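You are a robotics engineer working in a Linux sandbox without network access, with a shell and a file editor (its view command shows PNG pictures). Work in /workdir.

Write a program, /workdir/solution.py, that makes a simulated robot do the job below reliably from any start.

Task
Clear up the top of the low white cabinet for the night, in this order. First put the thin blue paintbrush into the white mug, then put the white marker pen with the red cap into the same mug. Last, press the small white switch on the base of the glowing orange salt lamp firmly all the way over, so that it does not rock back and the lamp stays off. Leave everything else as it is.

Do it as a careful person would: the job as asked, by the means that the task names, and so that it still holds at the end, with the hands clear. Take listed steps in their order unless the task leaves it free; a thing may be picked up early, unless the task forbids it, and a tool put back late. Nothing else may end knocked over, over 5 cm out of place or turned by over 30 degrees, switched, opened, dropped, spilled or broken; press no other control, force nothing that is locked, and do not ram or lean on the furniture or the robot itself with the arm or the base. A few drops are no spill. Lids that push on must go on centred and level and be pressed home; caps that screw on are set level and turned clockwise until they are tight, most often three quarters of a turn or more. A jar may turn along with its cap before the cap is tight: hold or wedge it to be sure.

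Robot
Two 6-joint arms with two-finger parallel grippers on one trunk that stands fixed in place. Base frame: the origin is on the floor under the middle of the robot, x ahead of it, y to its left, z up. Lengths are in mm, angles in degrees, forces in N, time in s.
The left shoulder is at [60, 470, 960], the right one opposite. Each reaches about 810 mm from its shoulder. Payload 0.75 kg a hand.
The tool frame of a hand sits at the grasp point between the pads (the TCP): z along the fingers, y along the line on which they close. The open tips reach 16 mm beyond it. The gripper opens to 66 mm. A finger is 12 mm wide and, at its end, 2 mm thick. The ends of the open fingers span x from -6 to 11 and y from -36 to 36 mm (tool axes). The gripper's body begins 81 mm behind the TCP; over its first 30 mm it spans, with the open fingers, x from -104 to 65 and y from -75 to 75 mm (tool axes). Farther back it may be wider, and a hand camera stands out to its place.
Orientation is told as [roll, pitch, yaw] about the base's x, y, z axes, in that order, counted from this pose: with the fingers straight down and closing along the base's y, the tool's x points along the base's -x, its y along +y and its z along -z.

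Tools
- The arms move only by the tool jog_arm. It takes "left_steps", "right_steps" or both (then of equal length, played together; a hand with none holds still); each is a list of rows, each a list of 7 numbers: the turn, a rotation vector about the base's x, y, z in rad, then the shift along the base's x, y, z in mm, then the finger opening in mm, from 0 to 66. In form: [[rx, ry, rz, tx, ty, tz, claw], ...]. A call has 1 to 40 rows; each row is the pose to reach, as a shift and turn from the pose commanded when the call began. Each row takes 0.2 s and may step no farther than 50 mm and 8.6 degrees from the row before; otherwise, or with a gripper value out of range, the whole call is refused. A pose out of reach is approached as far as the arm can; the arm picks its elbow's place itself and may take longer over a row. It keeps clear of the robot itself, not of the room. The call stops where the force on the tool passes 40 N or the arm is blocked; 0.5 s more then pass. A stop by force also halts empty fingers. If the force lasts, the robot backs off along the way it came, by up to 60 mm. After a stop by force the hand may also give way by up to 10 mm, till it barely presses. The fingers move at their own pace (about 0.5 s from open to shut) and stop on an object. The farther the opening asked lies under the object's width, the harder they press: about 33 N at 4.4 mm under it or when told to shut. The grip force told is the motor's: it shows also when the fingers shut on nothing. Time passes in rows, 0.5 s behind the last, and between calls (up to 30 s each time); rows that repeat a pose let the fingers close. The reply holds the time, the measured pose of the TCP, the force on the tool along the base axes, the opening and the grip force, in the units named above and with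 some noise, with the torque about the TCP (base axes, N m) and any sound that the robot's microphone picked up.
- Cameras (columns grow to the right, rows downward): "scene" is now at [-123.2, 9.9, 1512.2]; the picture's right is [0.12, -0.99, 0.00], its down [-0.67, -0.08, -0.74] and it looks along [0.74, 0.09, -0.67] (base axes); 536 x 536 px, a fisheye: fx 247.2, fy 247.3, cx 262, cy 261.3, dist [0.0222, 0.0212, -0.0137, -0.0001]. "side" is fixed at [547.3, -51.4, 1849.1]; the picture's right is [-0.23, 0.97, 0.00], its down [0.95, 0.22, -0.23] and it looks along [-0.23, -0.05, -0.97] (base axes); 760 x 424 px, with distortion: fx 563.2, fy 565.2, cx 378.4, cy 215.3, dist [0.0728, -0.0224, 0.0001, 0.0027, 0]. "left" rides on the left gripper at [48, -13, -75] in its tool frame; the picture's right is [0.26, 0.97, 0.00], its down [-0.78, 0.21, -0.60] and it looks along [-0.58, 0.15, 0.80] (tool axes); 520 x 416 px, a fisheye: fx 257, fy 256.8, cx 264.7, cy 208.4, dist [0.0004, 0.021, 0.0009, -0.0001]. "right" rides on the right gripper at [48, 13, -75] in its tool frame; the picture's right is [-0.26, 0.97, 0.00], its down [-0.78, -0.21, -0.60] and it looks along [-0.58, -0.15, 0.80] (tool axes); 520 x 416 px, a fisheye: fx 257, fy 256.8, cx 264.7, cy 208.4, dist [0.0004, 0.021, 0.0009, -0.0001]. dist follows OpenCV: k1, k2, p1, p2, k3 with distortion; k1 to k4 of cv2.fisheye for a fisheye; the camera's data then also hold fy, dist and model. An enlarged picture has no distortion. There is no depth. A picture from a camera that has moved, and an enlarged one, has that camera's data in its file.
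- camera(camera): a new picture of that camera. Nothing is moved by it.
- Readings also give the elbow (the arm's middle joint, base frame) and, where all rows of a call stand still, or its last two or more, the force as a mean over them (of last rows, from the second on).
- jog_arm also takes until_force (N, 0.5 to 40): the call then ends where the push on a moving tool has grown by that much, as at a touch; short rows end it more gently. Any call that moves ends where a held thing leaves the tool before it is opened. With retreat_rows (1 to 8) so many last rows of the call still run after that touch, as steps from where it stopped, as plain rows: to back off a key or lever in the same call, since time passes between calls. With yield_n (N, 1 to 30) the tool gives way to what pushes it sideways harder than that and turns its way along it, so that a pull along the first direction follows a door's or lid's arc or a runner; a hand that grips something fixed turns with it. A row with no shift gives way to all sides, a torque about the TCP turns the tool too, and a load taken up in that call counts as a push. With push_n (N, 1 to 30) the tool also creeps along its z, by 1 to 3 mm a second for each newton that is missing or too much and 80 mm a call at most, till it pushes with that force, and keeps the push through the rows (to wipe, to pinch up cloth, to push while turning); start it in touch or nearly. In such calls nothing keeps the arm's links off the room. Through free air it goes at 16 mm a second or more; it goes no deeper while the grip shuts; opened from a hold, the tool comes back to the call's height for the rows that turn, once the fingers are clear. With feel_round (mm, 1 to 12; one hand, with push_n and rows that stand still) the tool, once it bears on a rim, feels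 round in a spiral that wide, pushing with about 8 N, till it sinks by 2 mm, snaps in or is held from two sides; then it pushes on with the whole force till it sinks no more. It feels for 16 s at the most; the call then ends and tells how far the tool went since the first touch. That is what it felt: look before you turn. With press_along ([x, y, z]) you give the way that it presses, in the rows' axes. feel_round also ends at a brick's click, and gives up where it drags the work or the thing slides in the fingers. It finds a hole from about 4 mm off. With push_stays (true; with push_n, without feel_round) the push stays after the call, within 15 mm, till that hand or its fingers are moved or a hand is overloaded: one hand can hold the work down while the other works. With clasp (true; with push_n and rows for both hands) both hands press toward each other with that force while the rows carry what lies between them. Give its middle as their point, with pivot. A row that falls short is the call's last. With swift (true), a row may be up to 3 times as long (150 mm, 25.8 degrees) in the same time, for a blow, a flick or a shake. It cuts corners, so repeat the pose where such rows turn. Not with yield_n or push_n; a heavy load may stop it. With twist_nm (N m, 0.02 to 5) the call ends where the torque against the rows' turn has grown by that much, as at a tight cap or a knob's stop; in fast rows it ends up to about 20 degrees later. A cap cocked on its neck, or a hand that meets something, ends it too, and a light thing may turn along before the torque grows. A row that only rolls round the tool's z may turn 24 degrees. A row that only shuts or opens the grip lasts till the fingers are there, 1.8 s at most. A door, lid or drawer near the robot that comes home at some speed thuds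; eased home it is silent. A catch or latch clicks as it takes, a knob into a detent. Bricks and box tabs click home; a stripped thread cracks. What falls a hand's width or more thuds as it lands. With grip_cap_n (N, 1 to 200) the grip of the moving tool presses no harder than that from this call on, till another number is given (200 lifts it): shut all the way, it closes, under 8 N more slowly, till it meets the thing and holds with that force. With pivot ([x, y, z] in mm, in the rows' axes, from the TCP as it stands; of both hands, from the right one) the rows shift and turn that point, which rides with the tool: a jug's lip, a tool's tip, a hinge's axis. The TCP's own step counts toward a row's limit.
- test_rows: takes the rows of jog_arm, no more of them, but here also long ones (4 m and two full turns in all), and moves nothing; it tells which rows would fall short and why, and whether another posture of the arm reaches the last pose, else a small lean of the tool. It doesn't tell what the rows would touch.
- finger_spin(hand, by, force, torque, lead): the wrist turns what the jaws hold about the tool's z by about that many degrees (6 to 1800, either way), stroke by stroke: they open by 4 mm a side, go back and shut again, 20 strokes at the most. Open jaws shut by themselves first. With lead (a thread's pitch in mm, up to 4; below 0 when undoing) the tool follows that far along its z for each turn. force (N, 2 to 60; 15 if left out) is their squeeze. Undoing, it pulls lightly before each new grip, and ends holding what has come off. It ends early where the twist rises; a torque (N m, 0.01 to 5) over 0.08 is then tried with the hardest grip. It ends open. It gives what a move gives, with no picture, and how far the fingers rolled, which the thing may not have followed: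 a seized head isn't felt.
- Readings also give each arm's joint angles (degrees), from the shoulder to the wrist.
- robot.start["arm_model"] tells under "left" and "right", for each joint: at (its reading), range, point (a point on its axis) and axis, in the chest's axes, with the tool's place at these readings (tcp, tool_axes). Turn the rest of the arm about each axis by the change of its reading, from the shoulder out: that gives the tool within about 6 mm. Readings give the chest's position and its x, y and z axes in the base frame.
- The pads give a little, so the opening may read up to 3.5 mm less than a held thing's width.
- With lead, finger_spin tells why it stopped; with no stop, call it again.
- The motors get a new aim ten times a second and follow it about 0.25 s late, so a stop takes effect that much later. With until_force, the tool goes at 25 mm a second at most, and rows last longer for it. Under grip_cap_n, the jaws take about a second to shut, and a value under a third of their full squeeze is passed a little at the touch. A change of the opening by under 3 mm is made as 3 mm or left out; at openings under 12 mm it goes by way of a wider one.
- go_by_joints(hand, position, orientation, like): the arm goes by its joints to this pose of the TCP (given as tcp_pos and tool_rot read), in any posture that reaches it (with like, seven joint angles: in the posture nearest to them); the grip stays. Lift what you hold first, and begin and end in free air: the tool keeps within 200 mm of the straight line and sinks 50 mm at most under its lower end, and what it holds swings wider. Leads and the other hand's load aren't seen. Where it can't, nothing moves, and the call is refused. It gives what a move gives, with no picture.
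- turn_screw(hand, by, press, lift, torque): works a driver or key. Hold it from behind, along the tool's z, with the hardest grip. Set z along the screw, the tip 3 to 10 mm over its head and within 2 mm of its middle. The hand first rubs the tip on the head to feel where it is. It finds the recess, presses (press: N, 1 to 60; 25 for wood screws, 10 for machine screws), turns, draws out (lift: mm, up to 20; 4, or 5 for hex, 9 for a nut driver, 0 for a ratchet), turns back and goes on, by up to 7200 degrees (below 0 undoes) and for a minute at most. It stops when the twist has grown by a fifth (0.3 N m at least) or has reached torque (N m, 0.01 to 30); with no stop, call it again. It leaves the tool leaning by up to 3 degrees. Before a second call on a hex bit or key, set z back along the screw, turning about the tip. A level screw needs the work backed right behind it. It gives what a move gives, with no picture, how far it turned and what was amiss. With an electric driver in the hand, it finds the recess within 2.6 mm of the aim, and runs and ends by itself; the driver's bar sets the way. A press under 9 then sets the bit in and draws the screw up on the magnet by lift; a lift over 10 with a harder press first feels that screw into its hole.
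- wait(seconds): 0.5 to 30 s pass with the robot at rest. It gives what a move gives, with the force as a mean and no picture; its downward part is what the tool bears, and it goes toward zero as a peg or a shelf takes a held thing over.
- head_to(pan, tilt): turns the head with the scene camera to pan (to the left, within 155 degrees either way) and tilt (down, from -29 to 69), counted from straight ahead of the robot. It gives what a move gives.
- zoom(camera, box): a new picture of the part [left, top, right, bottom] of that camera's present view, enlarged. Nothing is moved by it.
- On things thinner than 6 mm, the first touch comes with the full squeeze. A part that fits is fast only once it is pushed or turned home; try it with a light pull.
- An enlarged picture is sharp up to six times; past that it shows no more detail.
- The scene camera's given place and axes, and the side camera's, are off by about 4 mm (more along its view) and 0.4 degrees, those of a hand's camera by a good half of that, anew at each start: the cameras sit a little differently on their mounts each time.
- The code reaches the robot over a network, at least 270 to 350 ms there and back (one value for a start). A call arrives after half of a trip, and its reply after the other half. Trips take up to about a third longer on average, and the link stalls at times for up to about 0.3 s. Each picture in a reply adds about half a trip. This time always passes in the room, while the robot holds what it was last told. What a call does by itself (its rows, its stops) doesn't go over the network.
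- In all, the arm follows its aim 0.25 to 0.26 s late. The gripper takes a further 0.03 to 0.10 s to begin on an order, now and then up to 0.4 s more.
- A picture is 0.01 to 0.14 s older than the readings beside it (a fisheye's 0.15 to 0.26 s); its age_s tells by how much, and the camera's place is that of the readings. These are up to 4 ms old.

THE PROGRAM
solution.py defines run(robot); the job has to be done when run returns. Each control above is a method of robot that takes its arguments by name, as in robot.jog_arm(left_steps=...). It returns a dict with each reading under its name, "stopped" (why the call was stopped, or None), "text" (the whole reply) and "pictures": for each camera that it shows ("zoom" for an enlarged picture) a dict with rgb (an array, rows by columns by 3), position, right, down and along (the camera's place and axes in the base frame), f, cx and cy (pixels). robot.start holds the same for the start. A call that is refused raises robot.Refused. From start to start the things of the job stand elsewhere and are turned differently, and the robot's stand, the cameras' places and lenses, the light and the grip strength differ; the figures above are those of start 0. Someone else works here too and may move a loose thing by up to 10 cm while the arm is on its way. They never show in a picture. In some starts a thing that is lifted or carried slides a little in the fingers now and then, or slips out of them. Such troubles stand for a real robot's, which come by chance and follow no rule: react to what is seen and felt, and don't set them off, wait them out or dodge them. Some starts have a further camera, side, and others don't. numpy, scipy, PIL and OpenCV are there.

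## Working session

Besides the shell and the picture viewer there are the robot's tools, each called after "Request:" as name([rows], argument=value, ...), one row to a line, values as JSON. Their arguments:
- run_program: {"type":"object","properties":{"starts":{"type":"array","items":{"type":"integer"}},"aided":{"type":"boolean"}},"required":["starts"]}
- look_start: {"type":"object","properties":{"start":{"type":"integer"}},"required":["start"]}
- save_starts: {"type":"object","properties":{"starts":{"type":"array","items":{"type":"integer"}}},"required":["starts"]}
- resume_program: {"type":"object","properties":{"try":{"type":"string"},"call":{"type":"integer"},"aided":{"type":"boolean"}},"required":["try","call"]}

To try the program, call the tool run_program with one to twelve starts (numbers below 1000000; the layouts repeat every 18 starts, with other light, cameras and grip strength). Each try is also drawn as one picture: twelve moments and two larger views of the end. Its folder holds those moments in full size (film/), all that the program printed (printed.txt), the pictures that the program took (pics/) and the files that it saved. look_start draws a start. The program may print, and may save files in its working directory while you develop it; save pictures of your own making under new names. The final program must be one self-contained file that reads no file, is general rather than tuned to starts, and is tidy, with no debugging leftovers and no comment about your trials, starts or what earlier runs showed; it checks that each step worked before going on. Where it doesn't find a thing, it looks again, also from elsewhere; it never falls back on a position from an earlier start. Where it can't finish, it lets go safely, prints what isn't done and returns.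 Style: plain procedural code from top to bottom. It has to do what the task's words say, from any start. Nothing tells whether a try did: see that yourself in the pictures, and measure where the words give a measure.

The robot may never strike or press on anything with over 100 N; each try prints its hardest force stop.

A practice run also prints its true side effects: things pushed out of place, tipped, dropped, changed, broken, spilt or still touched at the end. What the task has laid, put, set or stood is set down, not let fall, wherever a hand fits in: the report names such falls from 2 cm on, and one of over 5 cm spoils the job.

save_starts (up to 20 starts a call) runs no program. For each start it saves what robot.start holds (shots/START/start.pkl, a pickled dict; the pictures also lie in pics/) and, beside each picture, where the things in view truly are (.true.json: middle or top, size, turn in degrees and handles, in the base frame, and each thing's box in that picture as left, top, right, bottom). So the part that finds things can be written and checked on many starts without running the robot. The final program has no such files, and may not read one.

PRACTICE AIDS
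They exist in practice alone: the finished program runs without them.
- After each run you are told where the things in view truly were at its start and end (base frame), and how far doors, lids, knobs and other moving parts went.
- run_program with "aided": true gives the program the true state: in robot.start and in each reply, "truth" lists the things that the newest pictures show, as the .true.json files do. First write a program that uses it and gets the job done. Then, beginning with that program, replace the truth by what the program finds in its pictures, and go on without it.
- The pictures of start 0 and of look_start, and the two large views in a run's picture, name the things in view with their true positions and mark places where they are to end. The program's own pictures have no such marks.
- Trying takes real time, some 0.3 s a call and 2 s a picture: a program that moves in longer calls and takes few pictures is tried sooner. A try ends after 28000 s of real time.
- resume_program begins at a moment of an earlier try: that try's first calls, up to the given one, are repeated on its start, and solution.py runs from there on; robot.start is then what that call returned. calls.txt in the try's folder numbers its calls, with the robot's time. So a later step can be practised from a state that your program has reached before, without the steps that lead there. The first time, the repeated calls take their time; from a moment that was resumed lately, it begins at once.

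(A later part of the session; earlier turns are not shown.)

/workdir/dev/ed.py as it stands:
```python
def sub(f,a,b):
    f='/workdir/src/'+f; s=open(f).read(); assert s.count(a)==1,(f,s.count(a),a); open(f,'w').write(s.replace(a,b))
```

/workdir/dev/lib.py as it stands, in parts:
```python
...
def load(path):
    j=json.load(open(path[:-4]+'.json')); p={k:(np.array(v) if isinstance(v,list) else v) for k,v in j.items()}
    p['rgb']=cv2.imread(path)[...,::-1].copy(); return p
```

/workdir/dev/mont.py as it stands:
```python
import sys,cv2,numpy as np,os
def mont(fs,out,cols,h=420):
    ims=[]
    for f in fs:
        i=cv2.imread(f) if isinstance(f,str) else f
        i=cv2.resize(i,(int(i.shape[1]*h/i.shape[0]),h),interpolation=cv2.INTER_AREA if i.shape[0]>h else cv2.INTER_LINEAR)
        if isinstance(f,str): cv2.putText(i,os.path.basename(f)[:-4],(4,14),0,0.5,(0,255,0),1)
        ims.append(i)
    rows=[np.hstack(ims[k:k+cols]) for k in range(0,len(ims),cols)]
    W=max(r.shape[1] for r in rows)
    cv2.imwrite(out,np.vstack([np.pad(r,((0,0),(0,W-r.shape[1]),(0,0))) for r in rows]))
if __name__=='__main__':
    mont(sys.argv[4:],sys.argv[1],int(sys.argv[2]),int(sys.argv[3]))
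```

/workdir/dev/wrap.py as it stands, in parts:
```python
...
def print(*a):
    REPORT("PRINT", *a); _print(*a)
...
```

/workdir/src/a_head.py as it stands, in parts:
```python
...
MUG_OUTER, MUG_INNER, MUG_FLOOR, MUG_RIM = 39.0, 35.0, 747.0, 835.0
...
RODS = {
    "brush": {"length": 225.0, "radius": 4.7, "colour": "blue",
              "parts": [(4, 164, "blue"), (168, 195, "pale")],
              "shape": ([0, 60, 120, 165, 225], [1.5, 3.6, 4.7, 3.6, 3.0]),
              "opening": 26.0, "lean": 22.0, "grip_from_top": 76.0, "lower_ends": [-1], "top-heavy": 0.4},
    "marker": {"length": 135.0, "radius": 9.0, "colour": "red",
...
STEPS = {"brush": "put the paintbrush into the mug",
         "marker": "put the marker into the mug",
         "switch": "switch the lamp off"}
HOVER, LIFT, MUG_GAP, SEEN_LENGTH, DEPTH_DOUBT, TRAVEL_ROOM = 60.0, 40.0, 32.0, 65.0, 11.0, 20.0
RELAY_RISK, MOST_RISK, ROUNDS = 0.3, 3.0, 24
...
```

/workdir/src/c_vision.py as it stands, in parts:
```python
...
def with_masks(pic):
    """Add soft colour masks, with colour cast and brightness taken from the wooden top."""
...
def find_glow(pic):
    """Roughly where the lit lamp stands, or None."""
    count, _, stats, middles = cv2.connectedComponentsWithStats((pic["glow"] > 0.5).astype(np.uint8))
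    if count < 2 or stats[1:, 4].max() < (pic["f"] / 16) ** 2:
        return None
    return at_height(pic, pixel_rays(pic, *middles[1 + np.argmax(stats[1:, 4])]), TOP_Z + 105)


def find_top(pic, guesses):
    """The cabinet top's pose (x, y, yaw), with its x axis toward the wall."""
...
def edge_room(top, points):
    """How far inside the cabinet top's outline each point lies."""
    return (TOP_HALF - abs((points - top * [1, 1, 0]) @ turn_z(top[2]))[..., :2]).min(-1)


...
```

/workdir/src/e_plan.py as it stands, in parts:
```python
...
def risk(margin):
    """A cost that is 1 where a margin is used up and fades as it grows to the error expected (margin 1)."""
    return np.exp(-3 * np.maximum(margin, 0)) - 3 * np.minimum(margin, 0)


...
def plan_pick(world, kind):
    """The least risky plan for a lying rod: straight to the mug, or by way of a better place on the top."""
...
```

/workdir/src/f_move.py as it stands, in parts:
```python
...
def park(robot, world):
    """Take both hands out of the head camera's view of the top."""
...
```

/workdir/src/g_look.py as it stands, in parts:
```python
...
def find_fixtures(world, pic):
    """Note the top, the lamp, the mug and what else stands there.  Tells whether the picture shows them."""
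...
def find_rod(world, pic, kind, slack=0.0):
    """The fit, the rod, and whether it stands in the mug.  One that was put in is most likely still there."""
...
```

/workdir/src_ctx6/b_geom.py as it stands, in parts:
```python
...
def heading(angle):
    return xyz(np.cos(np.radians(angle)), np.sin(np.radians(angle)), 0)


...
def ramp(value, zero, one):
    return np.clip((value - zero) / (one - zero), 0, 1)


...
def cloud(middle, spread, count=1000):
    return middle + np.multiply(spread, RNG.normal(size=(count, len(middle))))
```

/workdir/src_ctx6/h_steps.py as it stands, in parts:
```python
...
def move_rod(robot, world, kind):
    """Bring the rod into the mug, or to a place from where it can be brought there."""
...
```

Request:
resume_program(try="026_start104", call=70, aided=true)

```text
start 104: the program ran to its end; ended at 130 s after 4 calls; force stops 0; side effects: brush is still touched; picture: runs/027_start104/film.png
truly, at the start (base frame, mm): art brush middle [430.0, 298.0, 745.0], turned 14.0 degrees; mug middle [464.0, -328.0, 787.0], turned 0.0 degrees; marker pen middle [453.0, -121.0, 749.0], turned -173.0 degrees; lamp switch middle [470.0, 25.0, 764.0], slid to 5.0 (shut -5.0, open 5.0); lid middle [640.0, -260.0, 950.0], turned 90.0 degrees; water bottle middle [640.0, -260.0, 846.0], turned 90.0 degrees; salt lamp middle [539.0, 20.0, 840.0], turned 90.0 degrees; spray bottle trigger middle [652.0, -398.0, 965.0], turned to -0.0 degrees (shut 0.0, open 20.0); spray bottle middle [620.0, -380.0, 875.0], turned 150.0 degrees; salt lamp cord middle [643.0, 209.0, 755.0]
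truly, at the end (base frame, mm): art brush middle [468.0, -369.0, 958.0], turned -71.0 degrees; mug middle [464.0, -328.0, 787.0], turned 0.0 degrees; marker pen middle [453.0, -121.0, 749.0], turned -173.0 degrees; lamp switch middle [470.0, 25.0, 764.0], slid to 5.0 (shut -5.0, open 5.0); spray bottle trigger middle [652.0, -398.0, 965.0], turned to -0.0 degrees (shut 0.0, open 20.0); lid middle [640.0, -260.0, 950.0], turned 90.0 degrees; spray bottle middle [620.0, -380.0, 875.0], turned 150.0 degrees; water bottle middle [640.0, -260.0, 846.0], turned 90.0 degrees; salt lamp middle [539.0, 20.0, 840.0], turned 90.0 degrees
truly, parts that move: lamp switch slides from -5 (shut) to 5 (open) mm: 5 at the start, 5 to 5 on the way, 5 at the end; spray bottle trigger turns from 0 (shut) to 20 (open) degrees: -0 at the start, -0 to -0 on the way, -0 at the end; left cabinet door turns from 0 (shut) to 105 (open) degrees: 0 at the start, 0 to 0 on the way, 0 at the end; right cabinet door turns from 0 (shut) to 105 (open) degrees: 0 at the start, 0 to 0 on the way, 0 at the end
start 127.5 [472.7, -369.0, 1013.0] [1.9, -49.6, -70.6] 6.8 [3.4, 2.3, 6.6] None
     {"name": "art brush", "centre": [467.0, -369.0, 959.0], "size": [225.0, 9.0, 10.0], "yaw": -71.0, "tilt": 69, "foot_top_z": [851.0, 1066.0]}
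     {"name": "mug", "centre": [464.0, -328.0, 787.0], "size": [116.0, 78.0, 95.0], "yaw": 0.0, "tilt": 0, "foot_top_z": [740.0, 835.0], "handles": [[518.0, -327.0, 795.0]]}
cam None None None None None None
     {"name": "art brush", "centre": [468.0, -369.0, 958.0], "size": [225.0, 9.0, 10.0], "yaw": -71.0, "tilt": 69, "foot_top_z": [851.0, 1065.0]}
     {"name": "mug", "centre": [464.0, -328.0, 787.0], "size": [116.0, 78.0, 95.0], "yaw": 0.0, "tilt": 0, "foot_top_z": [740.0, 835.0], "handles": [[518.0, -327.0, 795.0]]}
cam None None None None None None
     {"name": "art brush", "centre": [468.0, -369.0, 958.0], "size": [225.0, 9.0, 10.0], "yaw": -71.0, "tilt": 69, "foot_top_z": [851.0, 1065.0]}
     {"name": "mug", "centre": [464.0, -328.0, 787.0], "size": [116.0, 78.0, 95.0], "yaw": 0.0, "tilt": 0, "foot_top_z": [740.0, 835.0], "handles": [[518.0, -327.0, 795.0]]}
cam None None None None None None
     {"name": "art brush", "centre": [468.0, -369.0, 958.0], "size": [225.0, 9.0, 10.0], "yaw": -71.0, "tilt": 69, "foot_top_z": [851.0, 1065.0]}
     {"name": "mug", "centre": [464.0, -328.0, 787.0], "size": [116.0, 78.0, 95.0], "yaw": 0.0, "tilt": 0, "foot_top_z": [740.0, 835.0], "handles": [[518.0, -327.0, 795.0]]}
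zoom None None None None None None
     {"name": "art brush", "centre": [468.0, -369.0, 958.0], "size": [225.0, 9.0, 10.0], "yaw": -71.0, "tilt": 69, "foot_top_z": [851.0, 1065.0]}
     {"name": "mug", "centre": [464.0, -328.0, 787.0], "size": [116.0, 78.0, 95.0], "yaw": 0.0, "tilt": 0, "foot_top_z": [740.0, 835.0], "handles": [[518.0, -327.0, 795.0]]}
```

```bash
cd /workdir && cat > solution.py <<'EOF'
import numpy as np, json
def run(robot):
    def show(tag, r):
        print(tag, r.get("clock"), r.get("right_tcp_pos"), r.get("right_tool_rot"), r.get("right_gripper_width"), r.get("right_contact_force"), r.get("stopped"))
        for it in r.get("truth") or []:
            if "brush" in it["name"]:
                print("    ", json.dumps(it, default=str)[:420])
    show("start", robot.start)
    r = robot.zoom(camera="scene", box=[330,170,450,290]); show("zoom", r)
    r = robot.camera(camera="right"); show("cam", r)
    r = robot.wait(seconds=2); show("wait", r)
    r = robot.zoom(camera="scene", box=[330,170,450,290]); show("zoom", r)
EOF
```

```text
(no output)
```

Request:
resume_program(try="026_start104", call=76, aided=true)

```text
start 104: the program ran to its end; ended at 138 s after 4 calls; force stops 0; side effects: brush is still touched; picture: runs/028_start104/film.png
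truly, at the start (base frame, mm): art brush middle [430.0, 298.0, 745.0], turned 14.0 degrees; mug middle [464.0, -328.0, 787.0], turned 0.0 degrees; marker pen middle [453.0, -121.0, 749.0], turned -173.0 degrees; lamp switch middle [470.0, 25.0, 764.0], slid to 5.0 (shut -5.0, open 5.0); lid middle [640.0, -260.0, 950.0], turned 90.0 degrees; water bottle middle [640.0, -260.0, 846.0], turned 90.0 degrees; salt lamp middle [539.0, 20.0, 840.0], turned 90.0 degrees; spray bottle trigger middle [652.0, -398.0, 965.0], turned to -0.0 degrees (shut 0.0, open 20.0); spray bottle middle [620.0, -380.0, 875.0], turned 150.0 degrees; salt lamp cord middle [643.0, 209.0, 755.0]
truly, at the end (base frame, mm): art brush middle [464.0, -364.0, 916.0], turned -71.0 degrees; mug middle [464.0, -328.0, 787.0], turned 0.0 degrees; marker pen middle [453.0, -121.0, 749.0], turned -173.0 degrees; lamp switch middle [470.0, 25.0, 764.0], slid to 5.0 (shut -5.0, open 5.0); spray bottle trigger middle [652.0, -398.0, 965.0], turned to -0.0 degrees (shut 0.0, open 20.0); spray bottle middle [620.0, -380.0, 875.0], turned 150.0 degrees; lid middle [640.0, -260.0, 950.0], turned 90.0 degrees; water bottle middle [640.0, -260.0, 846.0], turned 90.0 degrees; salt lamp middle [539.0, 20.0, 840.0], turned 90.0 degrees
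truly, parts that move: lamp switch slides from -5 (shut) to 5 (open) mm: 5 at the start, 5 to 5 on the way, 5 at the end; spray bottle trigger turns from 0 (shut) to 20 (open) degrees: -0 at the start, -0 to -0 on the way, -0 at the end
start 133.6 [470.5, -363.3, 972.3] [2.3, -49.4, -70.5] 6.8 [3.6, 2.5, 6.3] None
     {"name": "art brush", "centre": [464.0, -364.0, 918.0], "size": [225.0, 9.0, 10.0], "yaw": -72.0, "tilt": 69, "foot_top_z": [811.0, 1025.0]}
zoom None None None None None None
     {"name": "art brush", "centre": [464.0, -364.0, 918.0], "size": [225.0, 9.0, 10.0], "yaw": -72.0, "tilt": 69, "foot_top_z": [811.0, 1025.0]}
cam None None None None None None
     {"name": "art brush", "centre": [464.0, -364.0, 918.0], "size": [225.0, 9.0, 10.0], "yaw": -71.0, "tilt": 69, "foot_top_z": [811.0, 1024.0]}
wait 137.4 [470.1, -363.0, 970.8] [2.0, -49.4, -70.2] 6.8 [-1.2, -0.8, 3.4] None
     {"name": "art brush", "centre": [464.0, -364.0, 917.0], "size": [225.0, 9.0, 10.0], "yaw": -71.0, "tilt": 69, "foot_top_z": [810.0, 1023.0]}
zoom None None None None None None
     {"name": "art brush", "centre": [464.0, -364.0, 916.0], "size": [225.0, 9.0, 10.0], "yaw": -71.0, "tilt": 69, "foot_top_z": [809.0, 1023.0]}
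```

Request:
resume_program(try="026_start104", call=77, aided=true)

```text
start 104: the program ran to its end; ended at 139 s after 4 calls; force stops 0; side effects: brush is still touched; picture: runs/029_start104/film.png
truly, at the start (base frame, mm): art brush middle [430.0, 298.0, 745.0], turned 14.0 degrees; mug middle [464.0, -328.0, 787.0], turned 0.0 degrees; marker pen middle [453.0, -121.0, 749.0], turned -173.0 degrees; lamp switch middle [470.0, 25.0, 764.0], slid to 5.0 (shut -5.0, open 5.0); lid middle [640.0, -260.0, 950.0], turned 90.0 degrees; water bottle middle [640.0, -260.0, 846.0], turned 90.0 degrees; salt lamp middle [539.0, 20.0, 840.0], turned 90.0 degrees; spray bottle trigger middle [652.0, -398.0, 965.0], turned to -0.0 degrees (shut 0.0, open 20.0); spray bottle middle [620.0, -380.0, 875.0], turned 150.0 degrees; salt lamp cord middle [643.0, 209.0, 755.0]
truly, at the end (base frame, mm): art brush middle [463.0, -363.0, 910.0], turned -71.0 degrees; mug middle [464.0, -328.0, 787.0], turned 0.0 degrees; marker pen middle [453.0, -121.0, 749.0], turned -173.0 degrees; lamp switch middle [470.0, 25.0, 764.0], slid to 5.0 (shut -5.0, open 5.0); spray bottle trigger middle [652.0, -398.0, 965.0], turned to -0.0 degrees (shut 0.0, open 20.0); spray bottle middle [620.0, -380.0, 875.0], turned 150.0 degrees; lid middle [640.0, -260.0, 950.0], turned 90.0 degrees; water bottle middle [640.0, -260.0, 846.0], turned 90.0 degrees; salt lamp middle [539.0, 20.0, 840.0], turned 90.0 degrees
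truly, parts that move: lamp switch slides from -5 (shut) to 5 (open) mm: 5 at the start, 5 to 5 on the way, 5 at the end; spray bottle trigger turns from 0 (shut) to 20 (open) degrees: -0 at the start, -0 to -0 on the way, -0 at the end
start 134.7 [469.8, -362.0, 965.4] [2.2, -49.4, -70.5] 6.8 [3.6, 2.5, 6.3] None
     {"name": "art brush", "centre": [463.0, -363.0, 911.0], "size": [225.0, 9.0, 10.0], "yaw": -71.0, "tilt": 69, "foot_top_z": [804.0, 1018.0]}
zoom None None None None None None
     {"name": "art brush", "centre": [463.0, -363.0, 911.0], "size": [225.0, 9.0, 10.0], "yaw": -71.0, "tilt": 69, "foot_top_z": [804.0, 1018.0]}
cam None None None None None None
     {"name": "art brush", "centre": [463.0, -363.0, 911.0], "size": [225.0, 9.0, 10.0], "yaw": -71.0, "tilt": 69, "foot_top_z": [804.0, 1018.0]}
wait 138.4 [469.2, -361.9, 964.1] [1.9, -49.4, -70.2] 6.8 [0.9, 0.9, 4.4] None
     {"name": "art brush", "centre": [463.0, -363.0, 910.0], "size": [225.0, 9.0, 10.0], "yaw": -71.0, "tilt": 69, "foot_top_z": [803.0, 1017.0]}
zoom None None None None None None
     {"name": "art brush", "centre": [463.0, -363.0, 910.0], "size": [225.0, 9.0, 10.0], "yaw": -71.0, "tilt": 69, "foot_top_z": [803.0, 1017.0]}
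```

```bash
cd /workdir && cat > solution.py <<'EOF'
import numpy as np, json
def run(robot):
    def show(tag, r):
        print(tag, r.get("clock"), r.get("right_tcp_pos"), r.get("right_gripper_width"), r.get("stopped"))
        for it in r.get("truth") or []:
            if "brush" in it["name"]:
                print("    ", json.dumps(it, default=str)[:420])
    show("start", robot.start)
    r = robot.jog_arm(right_steps=[[0,0,0,0,0,0,26]]); show("open", r)
    for k in range(3):
        r = robot.zoom(camera="scene", box=[300,150,470,320]); show("zoom", r)
    r = robot.wait(seconds=2); show("wait", r)
    r = robot.zoom(camera="scene", box=[300,150,470,320]); show("zoom", r)
EOF
```

```text
(no output)
```

Request:
resume_program(try="026_start104", call=77, aided=true)

```text
start 104: the program ran to its end; ended at 141 s after 6 calls; force stops 0; side effects: none; picture: runs/030_start104/film.png
truly, at the start (base frame, mm): art brush middle [430.0, 298.0, 745.0], turned 14.0 degrees; mug middle [464.0, -328.0, 787.0], turned 0.0 degrees; marker pen middle [453.0, -121.0, 749.0], turned -173.0 degrees; lamp switch middle [470.0, 25.0, 764.0], slid to 5.0 (shut -5.0, open 5.0); lid middle [640.0, -260.0, 950.0], turned 90.0 degrees; water bottle middle [640.0, -260.0, 846.0], turned 90.0 degrees; salt lamp middle [539.0, 20.0, 840.0], turned 90.0 degrees; spray bottle trigger middle [652.0, -398.0, 965.0], turned to -0.0 degrees (shut 0.0, open 20.0); spray bottle middle [620.0, -380.0, 875.0], turned 150.0 degrees; salt lamp cord middle [643.0, 209.0, 755.0]
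truly, at the end (base frame, mm): art brush middle [455.0, -359.0, 839.0], turned -75.0 degrees; mug middle [464.0, -328.0, 787.0], turned 0.0 degrees; marker pen middle [453.0, -121.0, 749.0], turned -173.0 degrees; lamp switch middle [470.0, 25.0, 764.0], slid to 5.0 (shut -5.0, open 5.0); spray bottle trigger middle [652.0, -398.0, 965.0], turned to -0.0 degrees (shut 0.0, open 20.0); spray bottle middle [620.0, -380.0, 875.0], turned 150.0 degrees; lid middle [640.0, -260.0, 950.0], turned 90.0 degrees; water bottle middle [640.0, -260.0, 846.0], turned 90.0 degrees; salt lamp middle [539.0, 20.0, 840.0], turned 90.0 degrees
truly, parts that move: lamp switch slides from -5 (shut) to 5 (open) mm: 5 at the start, 5 to 5 on the way, 5 at the end; spray bottle trigger turns from 0 (shut) to 20 (open) degrees: -0 at the start, -0 to -0 on the way, -0 at the end
start 134.7 [469.8, -362.0, 965.4] 6.8 None
     {"name": "art brush", "centre": [463.0, -363.0, 911.0], "size": [225.0, 9.0, 10.0], "yaw": -71.0, "tilt": 69, "foot_top_z": [804.0, 1018.0]}
open 135.9 [470.1, -362.4, 965.2] 25.9 None
     {"name": "art brush", "centre": [455.0, -359.0, 839.0], "size": [225.0, 9.0, 10.0], "yaw": -75.0, "tilt": 53, "foot_top_z": [747.0, 932.0]}
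zoom None None None None
     {"name": "art brush", "centre": [455.0, -359.0, 839.0], "size": [225.0, 9.0, 10.0], "yaw": -75.0, "tilt": 53, "foot_top_z": [747.0, 932.0]}
zoom None None None None
     {"name": "art brush", "centre": [455.0, -359.0, 839.0], "size": [225.0, 9.0, 10.0], "yaw": -75.0, "tilt": 53, "foot_top_z": [747.0, 932.0]}
zoom None None None None
     {"name": "art brush", "centre": [455.0, -359.0, 839.0], "size": [225.0, 9.0, 10.0], "yaw": -75.0, "tilt": 53, "foot_top_z": [747.0, 932.0]}
wait 140.1 [469.8, -362.2, 963.7] 25.9 None
     {"name": "art brush", "centre": [455.0, -359.0, 839.0], "size": [225.0, 9.0, 10.0], "yaw": -75.0, "tilt": 53, "foot_top_z": [747.0, 932.0]}
zoom None None None None
     {"name": "art brush", "centre": [455.0, -359.0, 839.0], "size": [225.0, 9.0, 10.0], "yaw": -75.0, "tilt": 53, "foot_top_z": [747.0, 932.0]}
```

```bash
cd /workdir && cp final_v1.py solution.py && cat dev/lib.py && cat dev/build.py && cat dev/sum.py && ls dev src data | head -120 && nproc
```

```text
import sys,pickle,time,json,glob,os; sys.path.insert(0,'/workdir/dev')
from mont import mont
LOG=[]
def REPORT(*a): LOG.append(a)
def MARK(*a): return ""
for f in sorted(glob.glob('/workdir/src/[a-x]_*.py')): exec(compile(open(f).read(),f,'exec'))
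np.set_printoptions(precision=1,suppress=True,linewidth=200)
def truth(T):
    o={}
    for k,n in (('brush','art brush'),('marker','marker pen')):
        o[k]=np.append(T[n]['centre'],heading(T[n]['yaw']))
    m=T['mug']; o['mug']=(np.array(m['centre'])-19*heading(m['yaw']))*[1,1,0]+835*UP; o['myaw']=m['yaw']
    sw=T['lamp switch']; ax=unit(np.array(sw['axis'])); yaw=np.degrees(np.arctan2(ax[1],ax[0]))-90
    t=np.array(sw['centre'])-5*ax; o['tab']=np.array([t[0],t[1],yaw+180])
    c=t+66*heading(yaw)-20*ax; o['top']=np.array([c[0],c[1],yaw])
    return o
def draw(pic,pts,col=(0,255,0),im=None):
    if im is None: im=np.ascontiguousarray(pic['rgb'][...,::-1])
    for u,v in project(pic,np.asarray(pts,float).reshape(-1,3)):
        if abs(u)<5000 and abs(v)<5000: cv2.circle(im,(int(round(u*4)),int(round(v*4))),6,col,-1,shift=2)
    return im
def rodpts(kind,r): return r[:3]+np.linspace(-.5,.5,6)[:,None]*RODS[kind]['length']*r[3:]
_risk=risk; _maximise=maximise; TERMS=[]
def explain(on=True):
    """after each maximise, re-evaluate the best with the risk terms recorded"""
    global maximise
    def m(score,g,j,rounds=20):
        global risk
        p,v=_maximise(score,g,j,rounds); out=[]
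        def r(margin):
            x=_risk(margin); f=sys._getframe(1); names=[]
            line=f.f_lineno
            while f.f_code.co_name!='score': names.append(f.f_code.co_name[:-5]); f=f.f_back
            if np.max(x)>0.08: out.append('%s:%d=%.2f'%(names[-1],line,np.max(x)))
            return x
        risk=r; score(p[None]); risk=_risk
        TERMS.append((-v,p,out)); return p,v
    maximise=m if on else _maximise
def load(path):
    j=json.load(open(path[:-4]+'.json')); p={k:(np.array(v) if isinstance(v,list) else v) for k,v in j.items()}
    p['rgb']=cv2.imread(path)[...,::-1].copy(); return p
import glob,sys,re
src=''.join(open(f).read() for f in sorted(glob.glob('/workdir/src/[a-x]_*.py')))
if 'final' in sys.argv:
    src=''.join(l for l in src.splitlines(True) if not l.lstrip().startswith('REPORT('))
    src=re.sub(r'\n{4,}','\n\n\n',src).rstrip()+'\n'
else:
    for f in sys.argv[1:]: src+='\n'+open(f).read()
    src+=open('/workdir/dev/wrap.py').read()
compile(src,'solution.py','exec'); open('/workdir/solution.py','w').write(src); print(len(src.splitlines()),'lines')
import sys,glob,re
"""sum.py PREFIX: unusual events of a batch"""
for d in sorted(glob.glob('/workdir/runs/'+sys.argv[1]+'*')):
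    ev=[]; ins=[]; low=[]
    for l in open(d+'/log.txt'):
        n=l[1:].split()[0] if l[0]=='[' else ''
        if 'Trying again' in l: ev.append(n+':'+l.split('again: ')[1][:45].strip())
        elif 'TEXT' in l and re.search('stopped in|thud|reach',l): ev.append(n+':'+('FORCE' if 'force on' in l else 'SLIP' if 'left the tool' in l else 'THUD' if 'thud' in l else l[l.index('TEXT'):][:80].strip()))
        elif 'in mug' in l: ins.append(l.split('in mug ')[1].split()[0])
        elif ' path ' in l and float(l.split('worst ')[1].split()[0])>0.6: low.append(n+':worst'+l.split('worst ')[1].split()[0])
        elif 'plan {' in l and float(re.search(r"risk': (?:np.float64\()?([\d.]+)",l)[1])>1.3: low.append(n+':risk'+re.search(r"risk': (?:np.float64\()?([\d.]{4})",l)[1])
        elif ' look ' in l and float(l.split()[-1])<0.4: low.append(n+':look'+l.split()[-1])
        elif 'held expected' in l and float(l.split('fit ')[1].split()[0])<0.5: low.append(n+':held'+l.split('fit ')[1].split()[0])
        elif 'held errors' in l and abs(float(l.split('[')[2].split()[0]))>12: low.append(n+':pivot'+l.split('[')[2].split()[0])
        elif '] grip ' in l and abs(float(l.split('height ')[1].split()[0]))>8: low.append(n+':grip'+l.split('height ')[1].strip())
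        elif 'Traceback' in l: ev.append('CRASH')
    print(d[14:],ins,*ev,'|',*low)
data:
survey0.pkl
survey1.pkl
survey10.pkl
survey11.pkl
survey12.pkl
survey13.pkl
survey14.pkl
survey15.pkl
survey16.pkl
survey17.pkl
survey2.pkl
survey3.pkl
survey4.pkl
survey5.pkl
survey6.pkl
survey7.pkl
survey8.pkl
survey9.pkl
worlds.pkl

dev:
base.py
build.py
e1.py
e2.py
e3.py
e4.py
ed.py
kin.py
lib.py
lint.py
mont.py
ov.py
sets.py
show.py
sum.py
t1.py
t10.py
t11.py
t12.py
t13.py
t14.py
t15.py
t2.py
t20.py
t21.py
t22.py
t23.py
t24.py
t25.py
t26.py
t3.py
t4.py
t5.py
t6.py
t7.py
t8.py
t9.py
v1.py
v2.py
wrap.py
x1.py
x2.py
x3.py
x4.py
x_inject.py

src:
a_head.py
b_geom.py
c_vision.py
d_arm.py
e_plan.py
f_move.py
g_look.py
h_steps.py
i_run.py
2
```

```bash
cd /workdir && cat dev/wrap.py; for f in dev/t2[2-6].py; do echo "== $f"; head -30 $f; done; cat src/h_steps.py | grep -n REPORT; python3 - <<'EOF'
import pickle
W=pickle.load(open('/workdir/data/worlds.pkl','rb'))
print(type(W),len(W)); w=W[0]; print(type(w), w.keys() if hasattr(w,'keys') else len(w))
EOF
```

```text
# ---- development wrapper
import time as _time, pickle as _pickle, traceback as _tb
np.set_printoptions(precision=2, suppress=True, linewidth=220)
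_S = {"n": 0, "pics": 0, "clock": 0}
_log = open("log.txt", "w")
def REPORT(*a):
    _log.write("[%d p%d %.0fs] " % (_S["n"], _S["pics"], _S["clock"]) + " ".join(str(x) for x in a) + "\n"); _log.flush()
def MARK(name, pic, *sets):
    im = np.ascontiguousarray(pic["rgb"][..., ::-1])
    for pts, col in zip(sets, [(0, 255, 0), (255, 0, 255), (0, 255, 255)]):
        for u, v in project(pic, np.reshape(pts, (-1, 3))):
            if abs(u) < 5000 and abs(v) < 5000: cv2.circle(im, (int(round(u * 4)), int(round(v * 4))), 6, col, -1, shift=2)
    cv2.imwrite("m%03d_%s.png" % (_S["n"], name), im)
    _pickle.dump({k: v for k, v in pic.items() if k == "rgb" or np.ndim(v) < 2}, open("m%03d_%s.pkl" % (_S["n"], name), "wb"))
    return ""
_print = print
def print(*a):
    REPORT("PRINT", *a); _print(*a)
class _Robot:
    def __init__(self, robot):
        self._r = robot; self.start = robot.start; self.Refused = robot.Refused
    def __getattr__(self, name):
        f = getattr(self._r, name)
        def call(**kw):
            r = f(**kw); _S["n"] += 1; _S["clock"] = r.get("clock", _S["clock"])
            _S["pics"] += len(r.get("pictures") or {})
            odd = [l for l in r["text"].split("\n") if any(w in l for w in ("reach", "sound", "heard", "thud", "click", "stopped in"))]
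            if r.get("stopped"): odd.append([(r[h + "_joint angles"], r[h + "_tcp_pos"]) for h in SIDE if h + "_steps" in kw])
            if odd: REPORT("TEXT", name, odd)
            if r.get("truth") and r.get("pictures"):
                REPORT("    truth", [(t["name"], t["centre"], t.get("yaw"), t.get("now")) for t in r["truth"] if t["name"] in ("art brush", "marker pen", "mug", "lamp switch")])
            return r
        return call
_find_held = find_held
def find_held(pic, *a):
    _pickle.dump(a, open("m%03d_held.args" % _S["n"], "wb"))
    return _find_held(pic, *a)
_shows = shows_before_mug
def shows_before_mug(pic, kind, mug):
    MARK("inmug_" + kind, pic, mug + 37 * heading(np.arange(0, 360, 30)))
    _pickle.dump((kind, mug), open("m%03d_inmug_%s.args" % (_S["n"], kind), "wb"))
    return _shows(pic, kind, mug)
_run = run
def run(robot):
    t = _time.time()
    try:
        _run(_Robot(robot))
    except Exception:
        REPORT(_tb.format_exc()); _print("CRASH", _tb.format_exc()[-600:])
    _print("calls", _S["n"], "pics", _S["pics"], "sim %.0f s real %.0f s" % (_S["clock"], _time.time() - t))
if "PROBE" not in globals():
    def PROBE(*a): return ""
== dev/t22.py
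import glob,pickle,numpy as np
def ns(d):
    g={'REPORT':lambda *a:0,'MARK':lambda *a:''}
    for f in sorted(glob.glob(f'/workdir/{d}/[a-x]_*.py')): exec(compile(open(f).read(),f,'exec'),g)
    return g
out=[]
for d in ('src_ctx6','src'):
    g=ns(d); r='/workdir/runs/020_start59/'
    pic=g['with_masks'](pickle.load(open(r+'m045_survey.pkl','rb')))
    w={'top':np.array([630.,4,0]),'lamp':np.array([640.,20,0]),'done':{},'put in':set(),'wide':pic,'rods':{}}
    assert g['find_fixtures'](w,pic)
    for k in g['RODS']: w['rods'][k]=g['find_rod'](w,pic,k)[1]
    p=g['plan_pick'](w,'brush'); sw=g['plan_switch'](w)
    h=g['find_held'](g['with_masks'](pickle.load(open(r+'m068_held.pkl','rb'))),*pickle.load(open(r+'m068_held.args','rb')))
    print(d,w['tab'].round(2),w['mug'].round(2),w['rods']['brush'].round(2),round(p['risk'],4),p['hold'].round(2),sw,h[0].round(2),round(h[2],3))
== dev/t23.py
exec(open('/workdir/dev/lib.py').read())
import re
for d in sorted(glob.glob('/workdir/runs/01[89]*')+glob.glob('/workdir/runs/02[0245]*')):
    T={}; hist=[]; ev=None
    for l in open(d+'/log.txt'):
        if '    truth' in l:
            new={n:(np.array(c),y) for n,c,y,now in eval(l[l.index('truth')+6:])}
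            for n in ('art brush','marker pen','mug'):
                if n in new and n in T and ev is None and new[n][0][2]<790 and T[n][0][2]<790 and np.linalg.norm(new[n][0]-T[n][0])>15 and not grip:
                    print(d[14:],'MOVED',n,T[n][0][:2],(new[n][0]-T[n][0])[:2],round(np.linalg.norm(new[n][0]-T[n][0])),'turn',(new[n][1]-T[n][1]+180)%360-180,end=' '); ev=1
            T.update(new)
        if '] grip ' in l: grip=True
        if 'survey brush' in l: grip=False
        if 'left the tool' in l and 'TEXT' in l: print(d[14:],'SLIP',end=' '); ev=2
        if ev and 'plan {' in l:
            print('risk',re.search(r"risk': (?:np.float64\()?([\d.]{4})",l)[1],'relay' if 'laid' in l else '', [(n[:3],T[n][0][:2].tolist()) for n in ('art brush','marker pen','mug')] if ev==2 else ''); ev=None
== dev/t24.py
import os; os.environ['OMP_NUM_THREADS']='1'; os.environ['OPENBLAS_NUM_THREADS']='1'
exec(open('/workdir/dev/lib.py').read())
cv2.setNumThreads(1)
import re
part=int(sys.argv[1]); R=np.random.default_rng(part)
runs={}
for d in sorted(glob.glob('/workdir/runs/02[025]*')): runs[int(d.split('start')[1])%18]=d
out=[]
for lay in sorted(runs)[part::2]:
    d=runs[lay]; pic=with_masks(pickle.load(open(sorted(glob.glob(d+'/m*_survey.pkl'))[0],'rb')))
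    lamp=find_glow(pic); top=find_top(pic,cloud(lamp*[1,1,0],[80,150,45],5000))
    w={'top':top,'lamp':lamp,'done':{},'put in':set(),'wide':pic,'rods':{}}
    if not find_fixtures(w,pic): print(lay,'no'); continue
    base={k:find_rod(w,pic,k)[1] for k in RODS}
    line=[]
    for kind in RODS:
        n=0
        for _ in range(200):
            w['rods']={k:v.copy() for k,v in base.items()}
            if kind=='marker':
                h=unit(w['mug']*[1,1,0]-shoulder('right')*[1,1,0])@turn_z(R.uniform(-50,50))
                ax=unit(h*0.68+UP); w['rods']['brush']=np.append(w['mug']*[1,1,0]-30*h+747*UP+112*ax,ax)
            rod=base[kind].copy(); rod[:3]+=R.uniform(50,100)*heading(R.uniform(0,360)); rod[3:]=turn_z(R.uniform(-20,20))@rod[3:]
            pts=rod_points(kind,rod,15); room=room_round(w,obstacles(w,kind),pts).min()-RODS[kind]['radius']
            if edge_room(w['top'],pts).min()<5 or room<8: continue
            w['rods'][kind]=rod; p=plan_pick(w,kind); line.append('%s%.1f(%d)'%('r' if 'laid' in p else '',p['risk'],room)); out.append((lay,kind,p['risk'],room,rod,d))
            n+=1
            if n==6: break
        line.append('|')
    print(lay,*line,flush=True)
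== dev/t25.py
exec(open('/workdir/dev/lib.py').read())
import re
def stats(pic,lamp):
    pts=lamp*[1,1,0]+xyz(*grid([0],[-20,0,20],[820,850,880]))
    red, green, blue = cv2.split(cv2.GaussianBlur(pic["rgb"].astype(np.float32), (0, 0), 0.8) + 6)
    rg,gb=np.log(red/green),np.log(green/blue)
    return [float(np.median(seen(pic,m,pts))) for m in (rg,gb,pic['light'],pic['glow'],red,green,blue)]
rows=[]
for d in sorted(glob.glob('/workdir/runs/01[89]*')+glob.glob('/workdir/runs/02[025]*')):
    if '018_start40' in d: continue
    L=open(d+'/log.txt').read(); v=np.array([float(x) for x in re.search(r'\] switch \[([^\]]*)\]',L)[1].split()]); lamp=lamp_middle(v[:3])
    sv=sorted(glob.glob(d+'/m*_survey.pkl'))
    wide=[f for f in sorted(glob.glob(d+'/pics/*_scene.png')) if '/000_' not in f]
    for name,p in (('wide',load(wide[0])),('first',pickle.load(open(sv[0],'rb'))),('last',pickle.load(open(sv[-1],'rb')))):
        p=with_masks(p); rows.append((name,d[14:],find_glow(p) is not None,stats(p,lamp)))
np.set_printoptions(precision=2)
for name in ('wide','first','last'):
    r=[x for x in rows if x[0]==name and not (name=='last' and x[1] in('018_start40','020_start59'))]; a=np.array([x[3] for x in r])
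    print(name,len(r),'found',sum(x[2] for x in r)); print(np.percentile(a,[0,10,50,90,100],axis=0))
    for x in r:
        if x[2]==(name=='last'): print('  ',x[1],np.array(x[3]))
def areas(p):
    n,_,st,_=cv2.connectedComponentsWithStats((p['glow']>0.5).astype(np.uint8)); a=sorted(st[1:,4],reverse=True)+[0,0]
    return np.array(a[:2])/(p['f']/16)**2
A={'wide':[],'first':[],'last':[]}
for d in sorted(glob.glob('/workdir/runs/01[89]*')+glob.glob('/workdir/runs/02[025]*')):
    if '018_start40' in d or '020_start59' in d: continue
    sv=sorted(glob.glob(d+'/m*_survey.pkl')); wide=[f for f in sorted(glob.glob(d+'/pics/*_scene.png')) if '/000_' not in f]
    for name,p in (('wide',load(wide[0])),('first',pickle.load(open(sv[0],'rb'))),('last',pickle.load(open(sv[-1],'rb')))): A[name].append(areas(with_masks(p)))
for k,a in A.items(): print(k,'largest',np.percentile(np.array(a)[:,0],[0,10,50,90,100]),'second',np.percentile(np.array(a)[:,1],[50,90,100]))
== dev/t26.py
import re,glob,numpy as np
D={}
for d in sorted(glob.glob('/workdir/runs/019*')+glob.glob('/workdir/runs/02[025]*')):
    hand=False
    for l in open(d+'/log.txt'):
        n=d[14:]+'/'+l[1:].split()[0]
        if 'switch plan' in l: hand=True
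        if 'switch touch' in l: hand=False
        if '] switch [' in l: D.setdefault('switch hand' if hand else 'switch scene',[]).append((float(l.split()[-1]),n))
        if 'mug fit' in l: D.setdefault('mug',[]).append((float(l.split()[-1]),n))
        m=re.search(r'\] look (\w+) .* (\S+)$',l.strip())
        if m: D.setdefault('look '+m[1],[]).append((float(m[2]),n))
        if 'held expected' in l: D.setdefault('held',[]).append((float(l.split('fit ')[1].split()[0]),n))
        if '] way ' in l: D.setdefault('-way',[]).append((-float(l.split()[-1]),n))
        if ' worst ' in l: D.setdefault('-worst',[]).append((-float(l.split('worst ')[1].split()[0]),n))
for k,v in D.items(): print(k,len(v),np.percentile([x[0] for x in v],[5,25,50]).round(2),sorted(v)[:4])
12:        REPORT("look", kind, found, round(fit, 2))
17:        REPORT("  error", error, round(angle_between(found[3:], rod[3:]), 1))
32:    REPORT("grip", kind, "height", round(height, 1), "width", world["reply"][hand + "_gripper_width"])
35:    REPORT("lifted", world["reply"][hand + "_gripper_width"])
91:        REPORT("mug moved", None if mug is None else mug - world["mug"])
103:        REPORT("held", "expected", carried(held["hold"], place, axes), "fit", round(fit, 2), "tip error", error)
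125:        REPORT("in mug", round(height, 1), mug)
158:    REPORT("switch touch", round(height, 1))
168:    REPORT("plan", plan)
<class 'list'> 18
<class 'dict'> dict_keys(['top', 'tab', 'side', 'mug', 'handle', 'tall', 'view', 'eye', 'rods'])
```

```bash
cd /workdir && cat > dev/t27.py <<'EOF'
import os; os.environ['OMP_NUM_THREADS']='1'; os.environ['OPENBLAS_NUM_THREADS']='1'
exec(open('/workdir/dev/lib.py').read())
cv2.setNumThreads(1)
import re
part=int(sys.argv[1])
runs={}
for d in sorted(glob.glob('/workdir/runs/02[025]*')): runs[int(d.split('start')[1])%18]=d
_mr=mug_risk; WT=[0]
def mug_risk(world,things,hand,kind,hold,end,way):
    return _mr(world,things,hand,kind,hold,end,way)+WT[0]*ramp(edge_room(world['top'],world['mug']+150*heading(way[...,0])),50,-50)
_mx=maximise; BEST=[]
def maximise(score,g,j,rounds=20):
    p,v=_mx(score,g,j,rounds); BEST.append((v,p)); return p,v
for lay in sorted(runs)[part::2]:
    d=runs[lay]; pic=with_masks(pickle.load(open(sorted(glob.glob(d+'/m*_survey.pkl'))[0],'rb')))
    lamp=find_glow(pic); top=find_top(pic,cloud(lamp*[1,1,0],[80,150,45],5000))
    w={'top':top,'lamp':lamp,'done':{},'put in':set(),'wide':pic,'rods':{}}
    if not find_fixtures(w,pic): print(lay,'no'); continue
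    w['rods']={k:find_rod(w,pic,k)[1] for k in RODS}
    line=[]
    for wt in (0,0.15,0.3):
        WT[0]=wt; BEST.clear(); p=plan_pick(w,'brush'); v,b=max([x for x in BEST if len(x[1])>10] if 'laid' in p else [x for x in BEST if len(x[1])<10],key=lambda x:x[0]); f=b[-5]
        er=edge_room(w['top'],w['mug']+150*heading(f))
        line.append('%s base %.2f face %4d room %4d'%('r' if 'laid' in p else 'd',p['risk']-wt*ramp(er,50,-50),f,er))
    print('%2d'%lay,w['mug'][:2].round(),'edge %d'%edge_room(w['top'],w['mug']),' | '.join(line),flush=True)
EOF
(python3 dev/t27.py 0 > /tmp/a0 & python3 dev/t27.py 1 > /tmp/a1; wait); cat /tmp/a0 /tmp/a1 | sort -n
```

```text
 0 [ 447. -394.] edge 55 r base 0.60 face  -47 room  -55 | r base 0.59 face   48 room  167 | r base 0.60 face   48 room  167
 1 [ 619. -190.] edge 172 r base 0.85 face    0 room   77 | r base 0.84 face   -5 room   77 | r base 0.84 face   -4 room   77
 2 [ 589. -221.] edge 156 r base 1.19 face   63 room  176 | r base 1.19 face   59 room  166 | r base 1.19 face    4 room   93
 3 [ 358. -365.] edge 74 r base 0.52 face   76 room  108 | r base 0.52 face   71 room  122 | r base 0.52 face   80 room   98
 4 [ 416. -313.] edge 35 r base 0.67 face   71 room   82 | r base 0.67 face   75 room   72 | r base 0.67 face   75 room   71
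 5 [ 571. -407.] edge 37 r base 0.68 face   44 room  142 | r base 0.68 face   45 room  144 | r base 0.68 face   45 room  142
 6 [ 354. -422.] edge 73 r base 0.51 face  -74 room  -56 | r base 0.51 face   44 room  179 | r base 0.51 face   43 room  182
 7 [ 430. -376.] edge 91 r base 0.55 face  -49 room  -23 | r base 0.56 face   41 room  190 | r base 0.57 face   39 room  186
 8 [ 625. -148.] edge 187 r base 0.88 face   50 room  117 | r base 0.89 face   52 room  121 | r base 0.89 face   54 room  127
 9 [ 735. -181.] edge 55 r base 1.19 face   38 room   36 | r base 1.18 face   43 room   50 | r base 1.18 face   43 room   50
10 [ 450. -228.] edge 149 r base 0.55 face  -48 room  150 | r base 0.57 face  -34 room  126 | r base 0.56 face  -49 room  150
11 [ 532. -391.] edge 63 r base 0.91 face   49 room  178 | r base 0.91 face   44 room  168 | r base 0.91 face   53 room  183
12 [ 376. -297.] edge 93 r base 0.51 face   76 room  130 | r base 0.51 face   72 room  138 | r base 0.51 face   72 room  138
13 [ 499. -585.] edge 116 d base 0.09 face   17 room  138 | d base 0.09 face   14 room  135 | d base 0.09 face   15 room  136
14 [ 445. -331.] edge 110 r base 0.57 face  -52 room   10 | r base 0.58 face  -30 room   53 | r base 0.58 face   53 room  199
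15 [ 588. -263.] edge 195 r base 0.64 face  -24 room   58 | r base 0.64 face  -37 room   76 | r base 0.65 face  -33 room   71
16 [ 498. -412.] edge 57 r base 0.68 face  -46 room  -13 | r base 0.69 face   40 room  171 | r base 0.70 face   36 room  178
17 [ 443. -372.] edge 79 r base 0.72 face  -45 room  -27 | r base 0.70 face  -11 room   48 | r base 0.65 face   39 room  172
```

```bash
cd /workdir && cp -r src src_v1 && python3 - <<'EOF'
import sys; sys.path.insert(0,'dev')
from ed import sub
import inspect; print(inspect.getsource(sub))
EOF
grep -n "def mug_risk" -A 14 src/e_plan.py; cat src/i_run.py; grep -n "ROUNDS" src/*.py
```

```text
def sub(f,a,b):
    f='/workdir/src/'+f; s=open(f).read(); assert s.count(a)==1,(f,s.count(a),a); open(f,'w').write(s.replace(a,b))

86:def mug_risk(world, things, hand, kind, hold, end, way):
87-    over, inside, axes = mug_poses(world, kind, hold, end, way)
88-    places = [over + LIFT * UP, over, 0.65 * over + 0.35 * inside, 0.3 * over + 0.7 * inside, inside]
89-    sight = unit(world["mug"][:2] - world["wide"]["position"][:2])
90-    stray = np.maximum(*(np.linalg.norm(way[..., 3:] + depth * sight, axis=-1) for depth in (-DEPTH_DOUBT, DEPTH_DOUBT)))
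91-    watched = world["mug"] + xyz(0, 0, [MUG_GAP, 70])
92-    return (line_risk(world, things, hand, places, axes, 2 * RODS[kind]["radius"], (kind, hold))
93-            + line_risk(world, things, hand, [inside, inside + retreat(axes)], axes, RODS[kind]["opening"]) / 2
94-            + joints_risk(world, things, hand, inverse(hand, over, axes), 10, watched=watched) / 2
95-            + 0.1 * (((way[..., 1] - RODS[kind]["lean"]) / 12) ** 2 + (way[..., 2] / 15) ** 2)
96-            + risk((MUG_INNER - RODS[kind]["radius"] - stray) / 6))
97-
98-
99-def retreat(axes):
100-    return 25 * UP - 50 * axes[..., 2]
def run(robot):
    world = {"reply": robot.start, "shift": np.zeros(3), "held": None, "put in": set(), "done": dict.fromkeys(STEPS, False),
             "trail": {hand: np.zeros(6) for hand in SIDE}, "opening": dict.fromkeys(SIDE, FULL_OPENING)}
    for _ in range(ROUNDS):
        try:
            back_off(robot, world)
            survey(robot, world)
            step = next((name for name in STEPS if not world["done"][name]), None)
            if step is None:
                break
            if step == "switch":
                push_switch(robot, world)
            else:
                move_rod(robot, world, step)
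        except (Trouble, robot.Refused) as trouble:
            print(f"Trying again: {trouble}.")
    try:
        back_off(robot, world)
        park(robot, world)
    except (Trouble, robot.Refused) as trouble:
        print(f"The hands may not be clear: {trouble}.")
    for name, words in STEPS.items():
        print(f"{'Done' if world['done'][name] else 'Not done'}: {words}.")
src/a_head.py:44:RELAY_RISK, MOST_RISK, ROUNDS = 0.3, 3.0, 24
src/i_run.py:4:    for _ in range(ROUNDS):
```

```bash
cd /workdir && python3 - <<'EOF'
import sys; sys.path.insert(0,'dev')
from ed import sub
sub('e_plan.py','''def mug_risk(world, things, hand, kind, hold, end, way):
    over, inside''','''def mug_risk(world, things, hand, kind, hold, end, way):
    """The risk of a way into the mug.  A top-heavy rod should lean over the top, not over its edge."""
    over, inside''')
sub('e_plan.py','''    watched = world["mug"] + xyz(0, 0, [MUG_GAP, 70])
''','''    watched = world["mug"] + xyz(0, 0, [MUG_GAP, 70])
    overhang = ramp(edge_room(world["top"], world["mug"] + 150 * heading(way[..., 0])), 50, -50)
''')
sub('e_plan.py','''            + risk((MUG_INNER - RODS[kind]["radius"] - stray) / 6))''','''            + risk((MUG_INNER - RODS[kind]["radius"] - stray) / 6) + 0.6 * RODS[kind]["top-heavy"] * overhang)''')
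sub('a_head.py','RELAY_RISK, MOST_RISK, ROUNDS = 0.3, 3.0, 24','RELAY_RISK, MOST_RISK, ROUNDS, TROUBLES_IN_A_ROW = 0.3, 3.0, 24, 8')
sub('i_run.py','''    for _ in range(ROUNDS):
        try:''','''    troubles = 0
    for _ in range(ROUNDS):
        try:''')
sub('i_run.py','''                move_rod(robot, world, step)
        except (Trouble, robot.Refused) as trouble:
            print(f"Trying again: {trouble}.")
''','''                move_rod(robot, world, step)
            troubles = 0
        except (Trouble, robot.Refused) as trouble:
            troubles += 1
            if troubles == TROUBLES_IN_A_ROW:
                print(f"Giving up: {trouble}.")
                break
            print(f"Trying again: {trouble}.")
''')
sub('g_look.py','''    park(robot, world)
    if "top" not in world:''','''    park(robot, world)
    world["done"] = dict.fromkeys(STEPS, False)
    if "top" not in world:''')
EOF
python3 dev/build.py
```

```text
1341 lines
```

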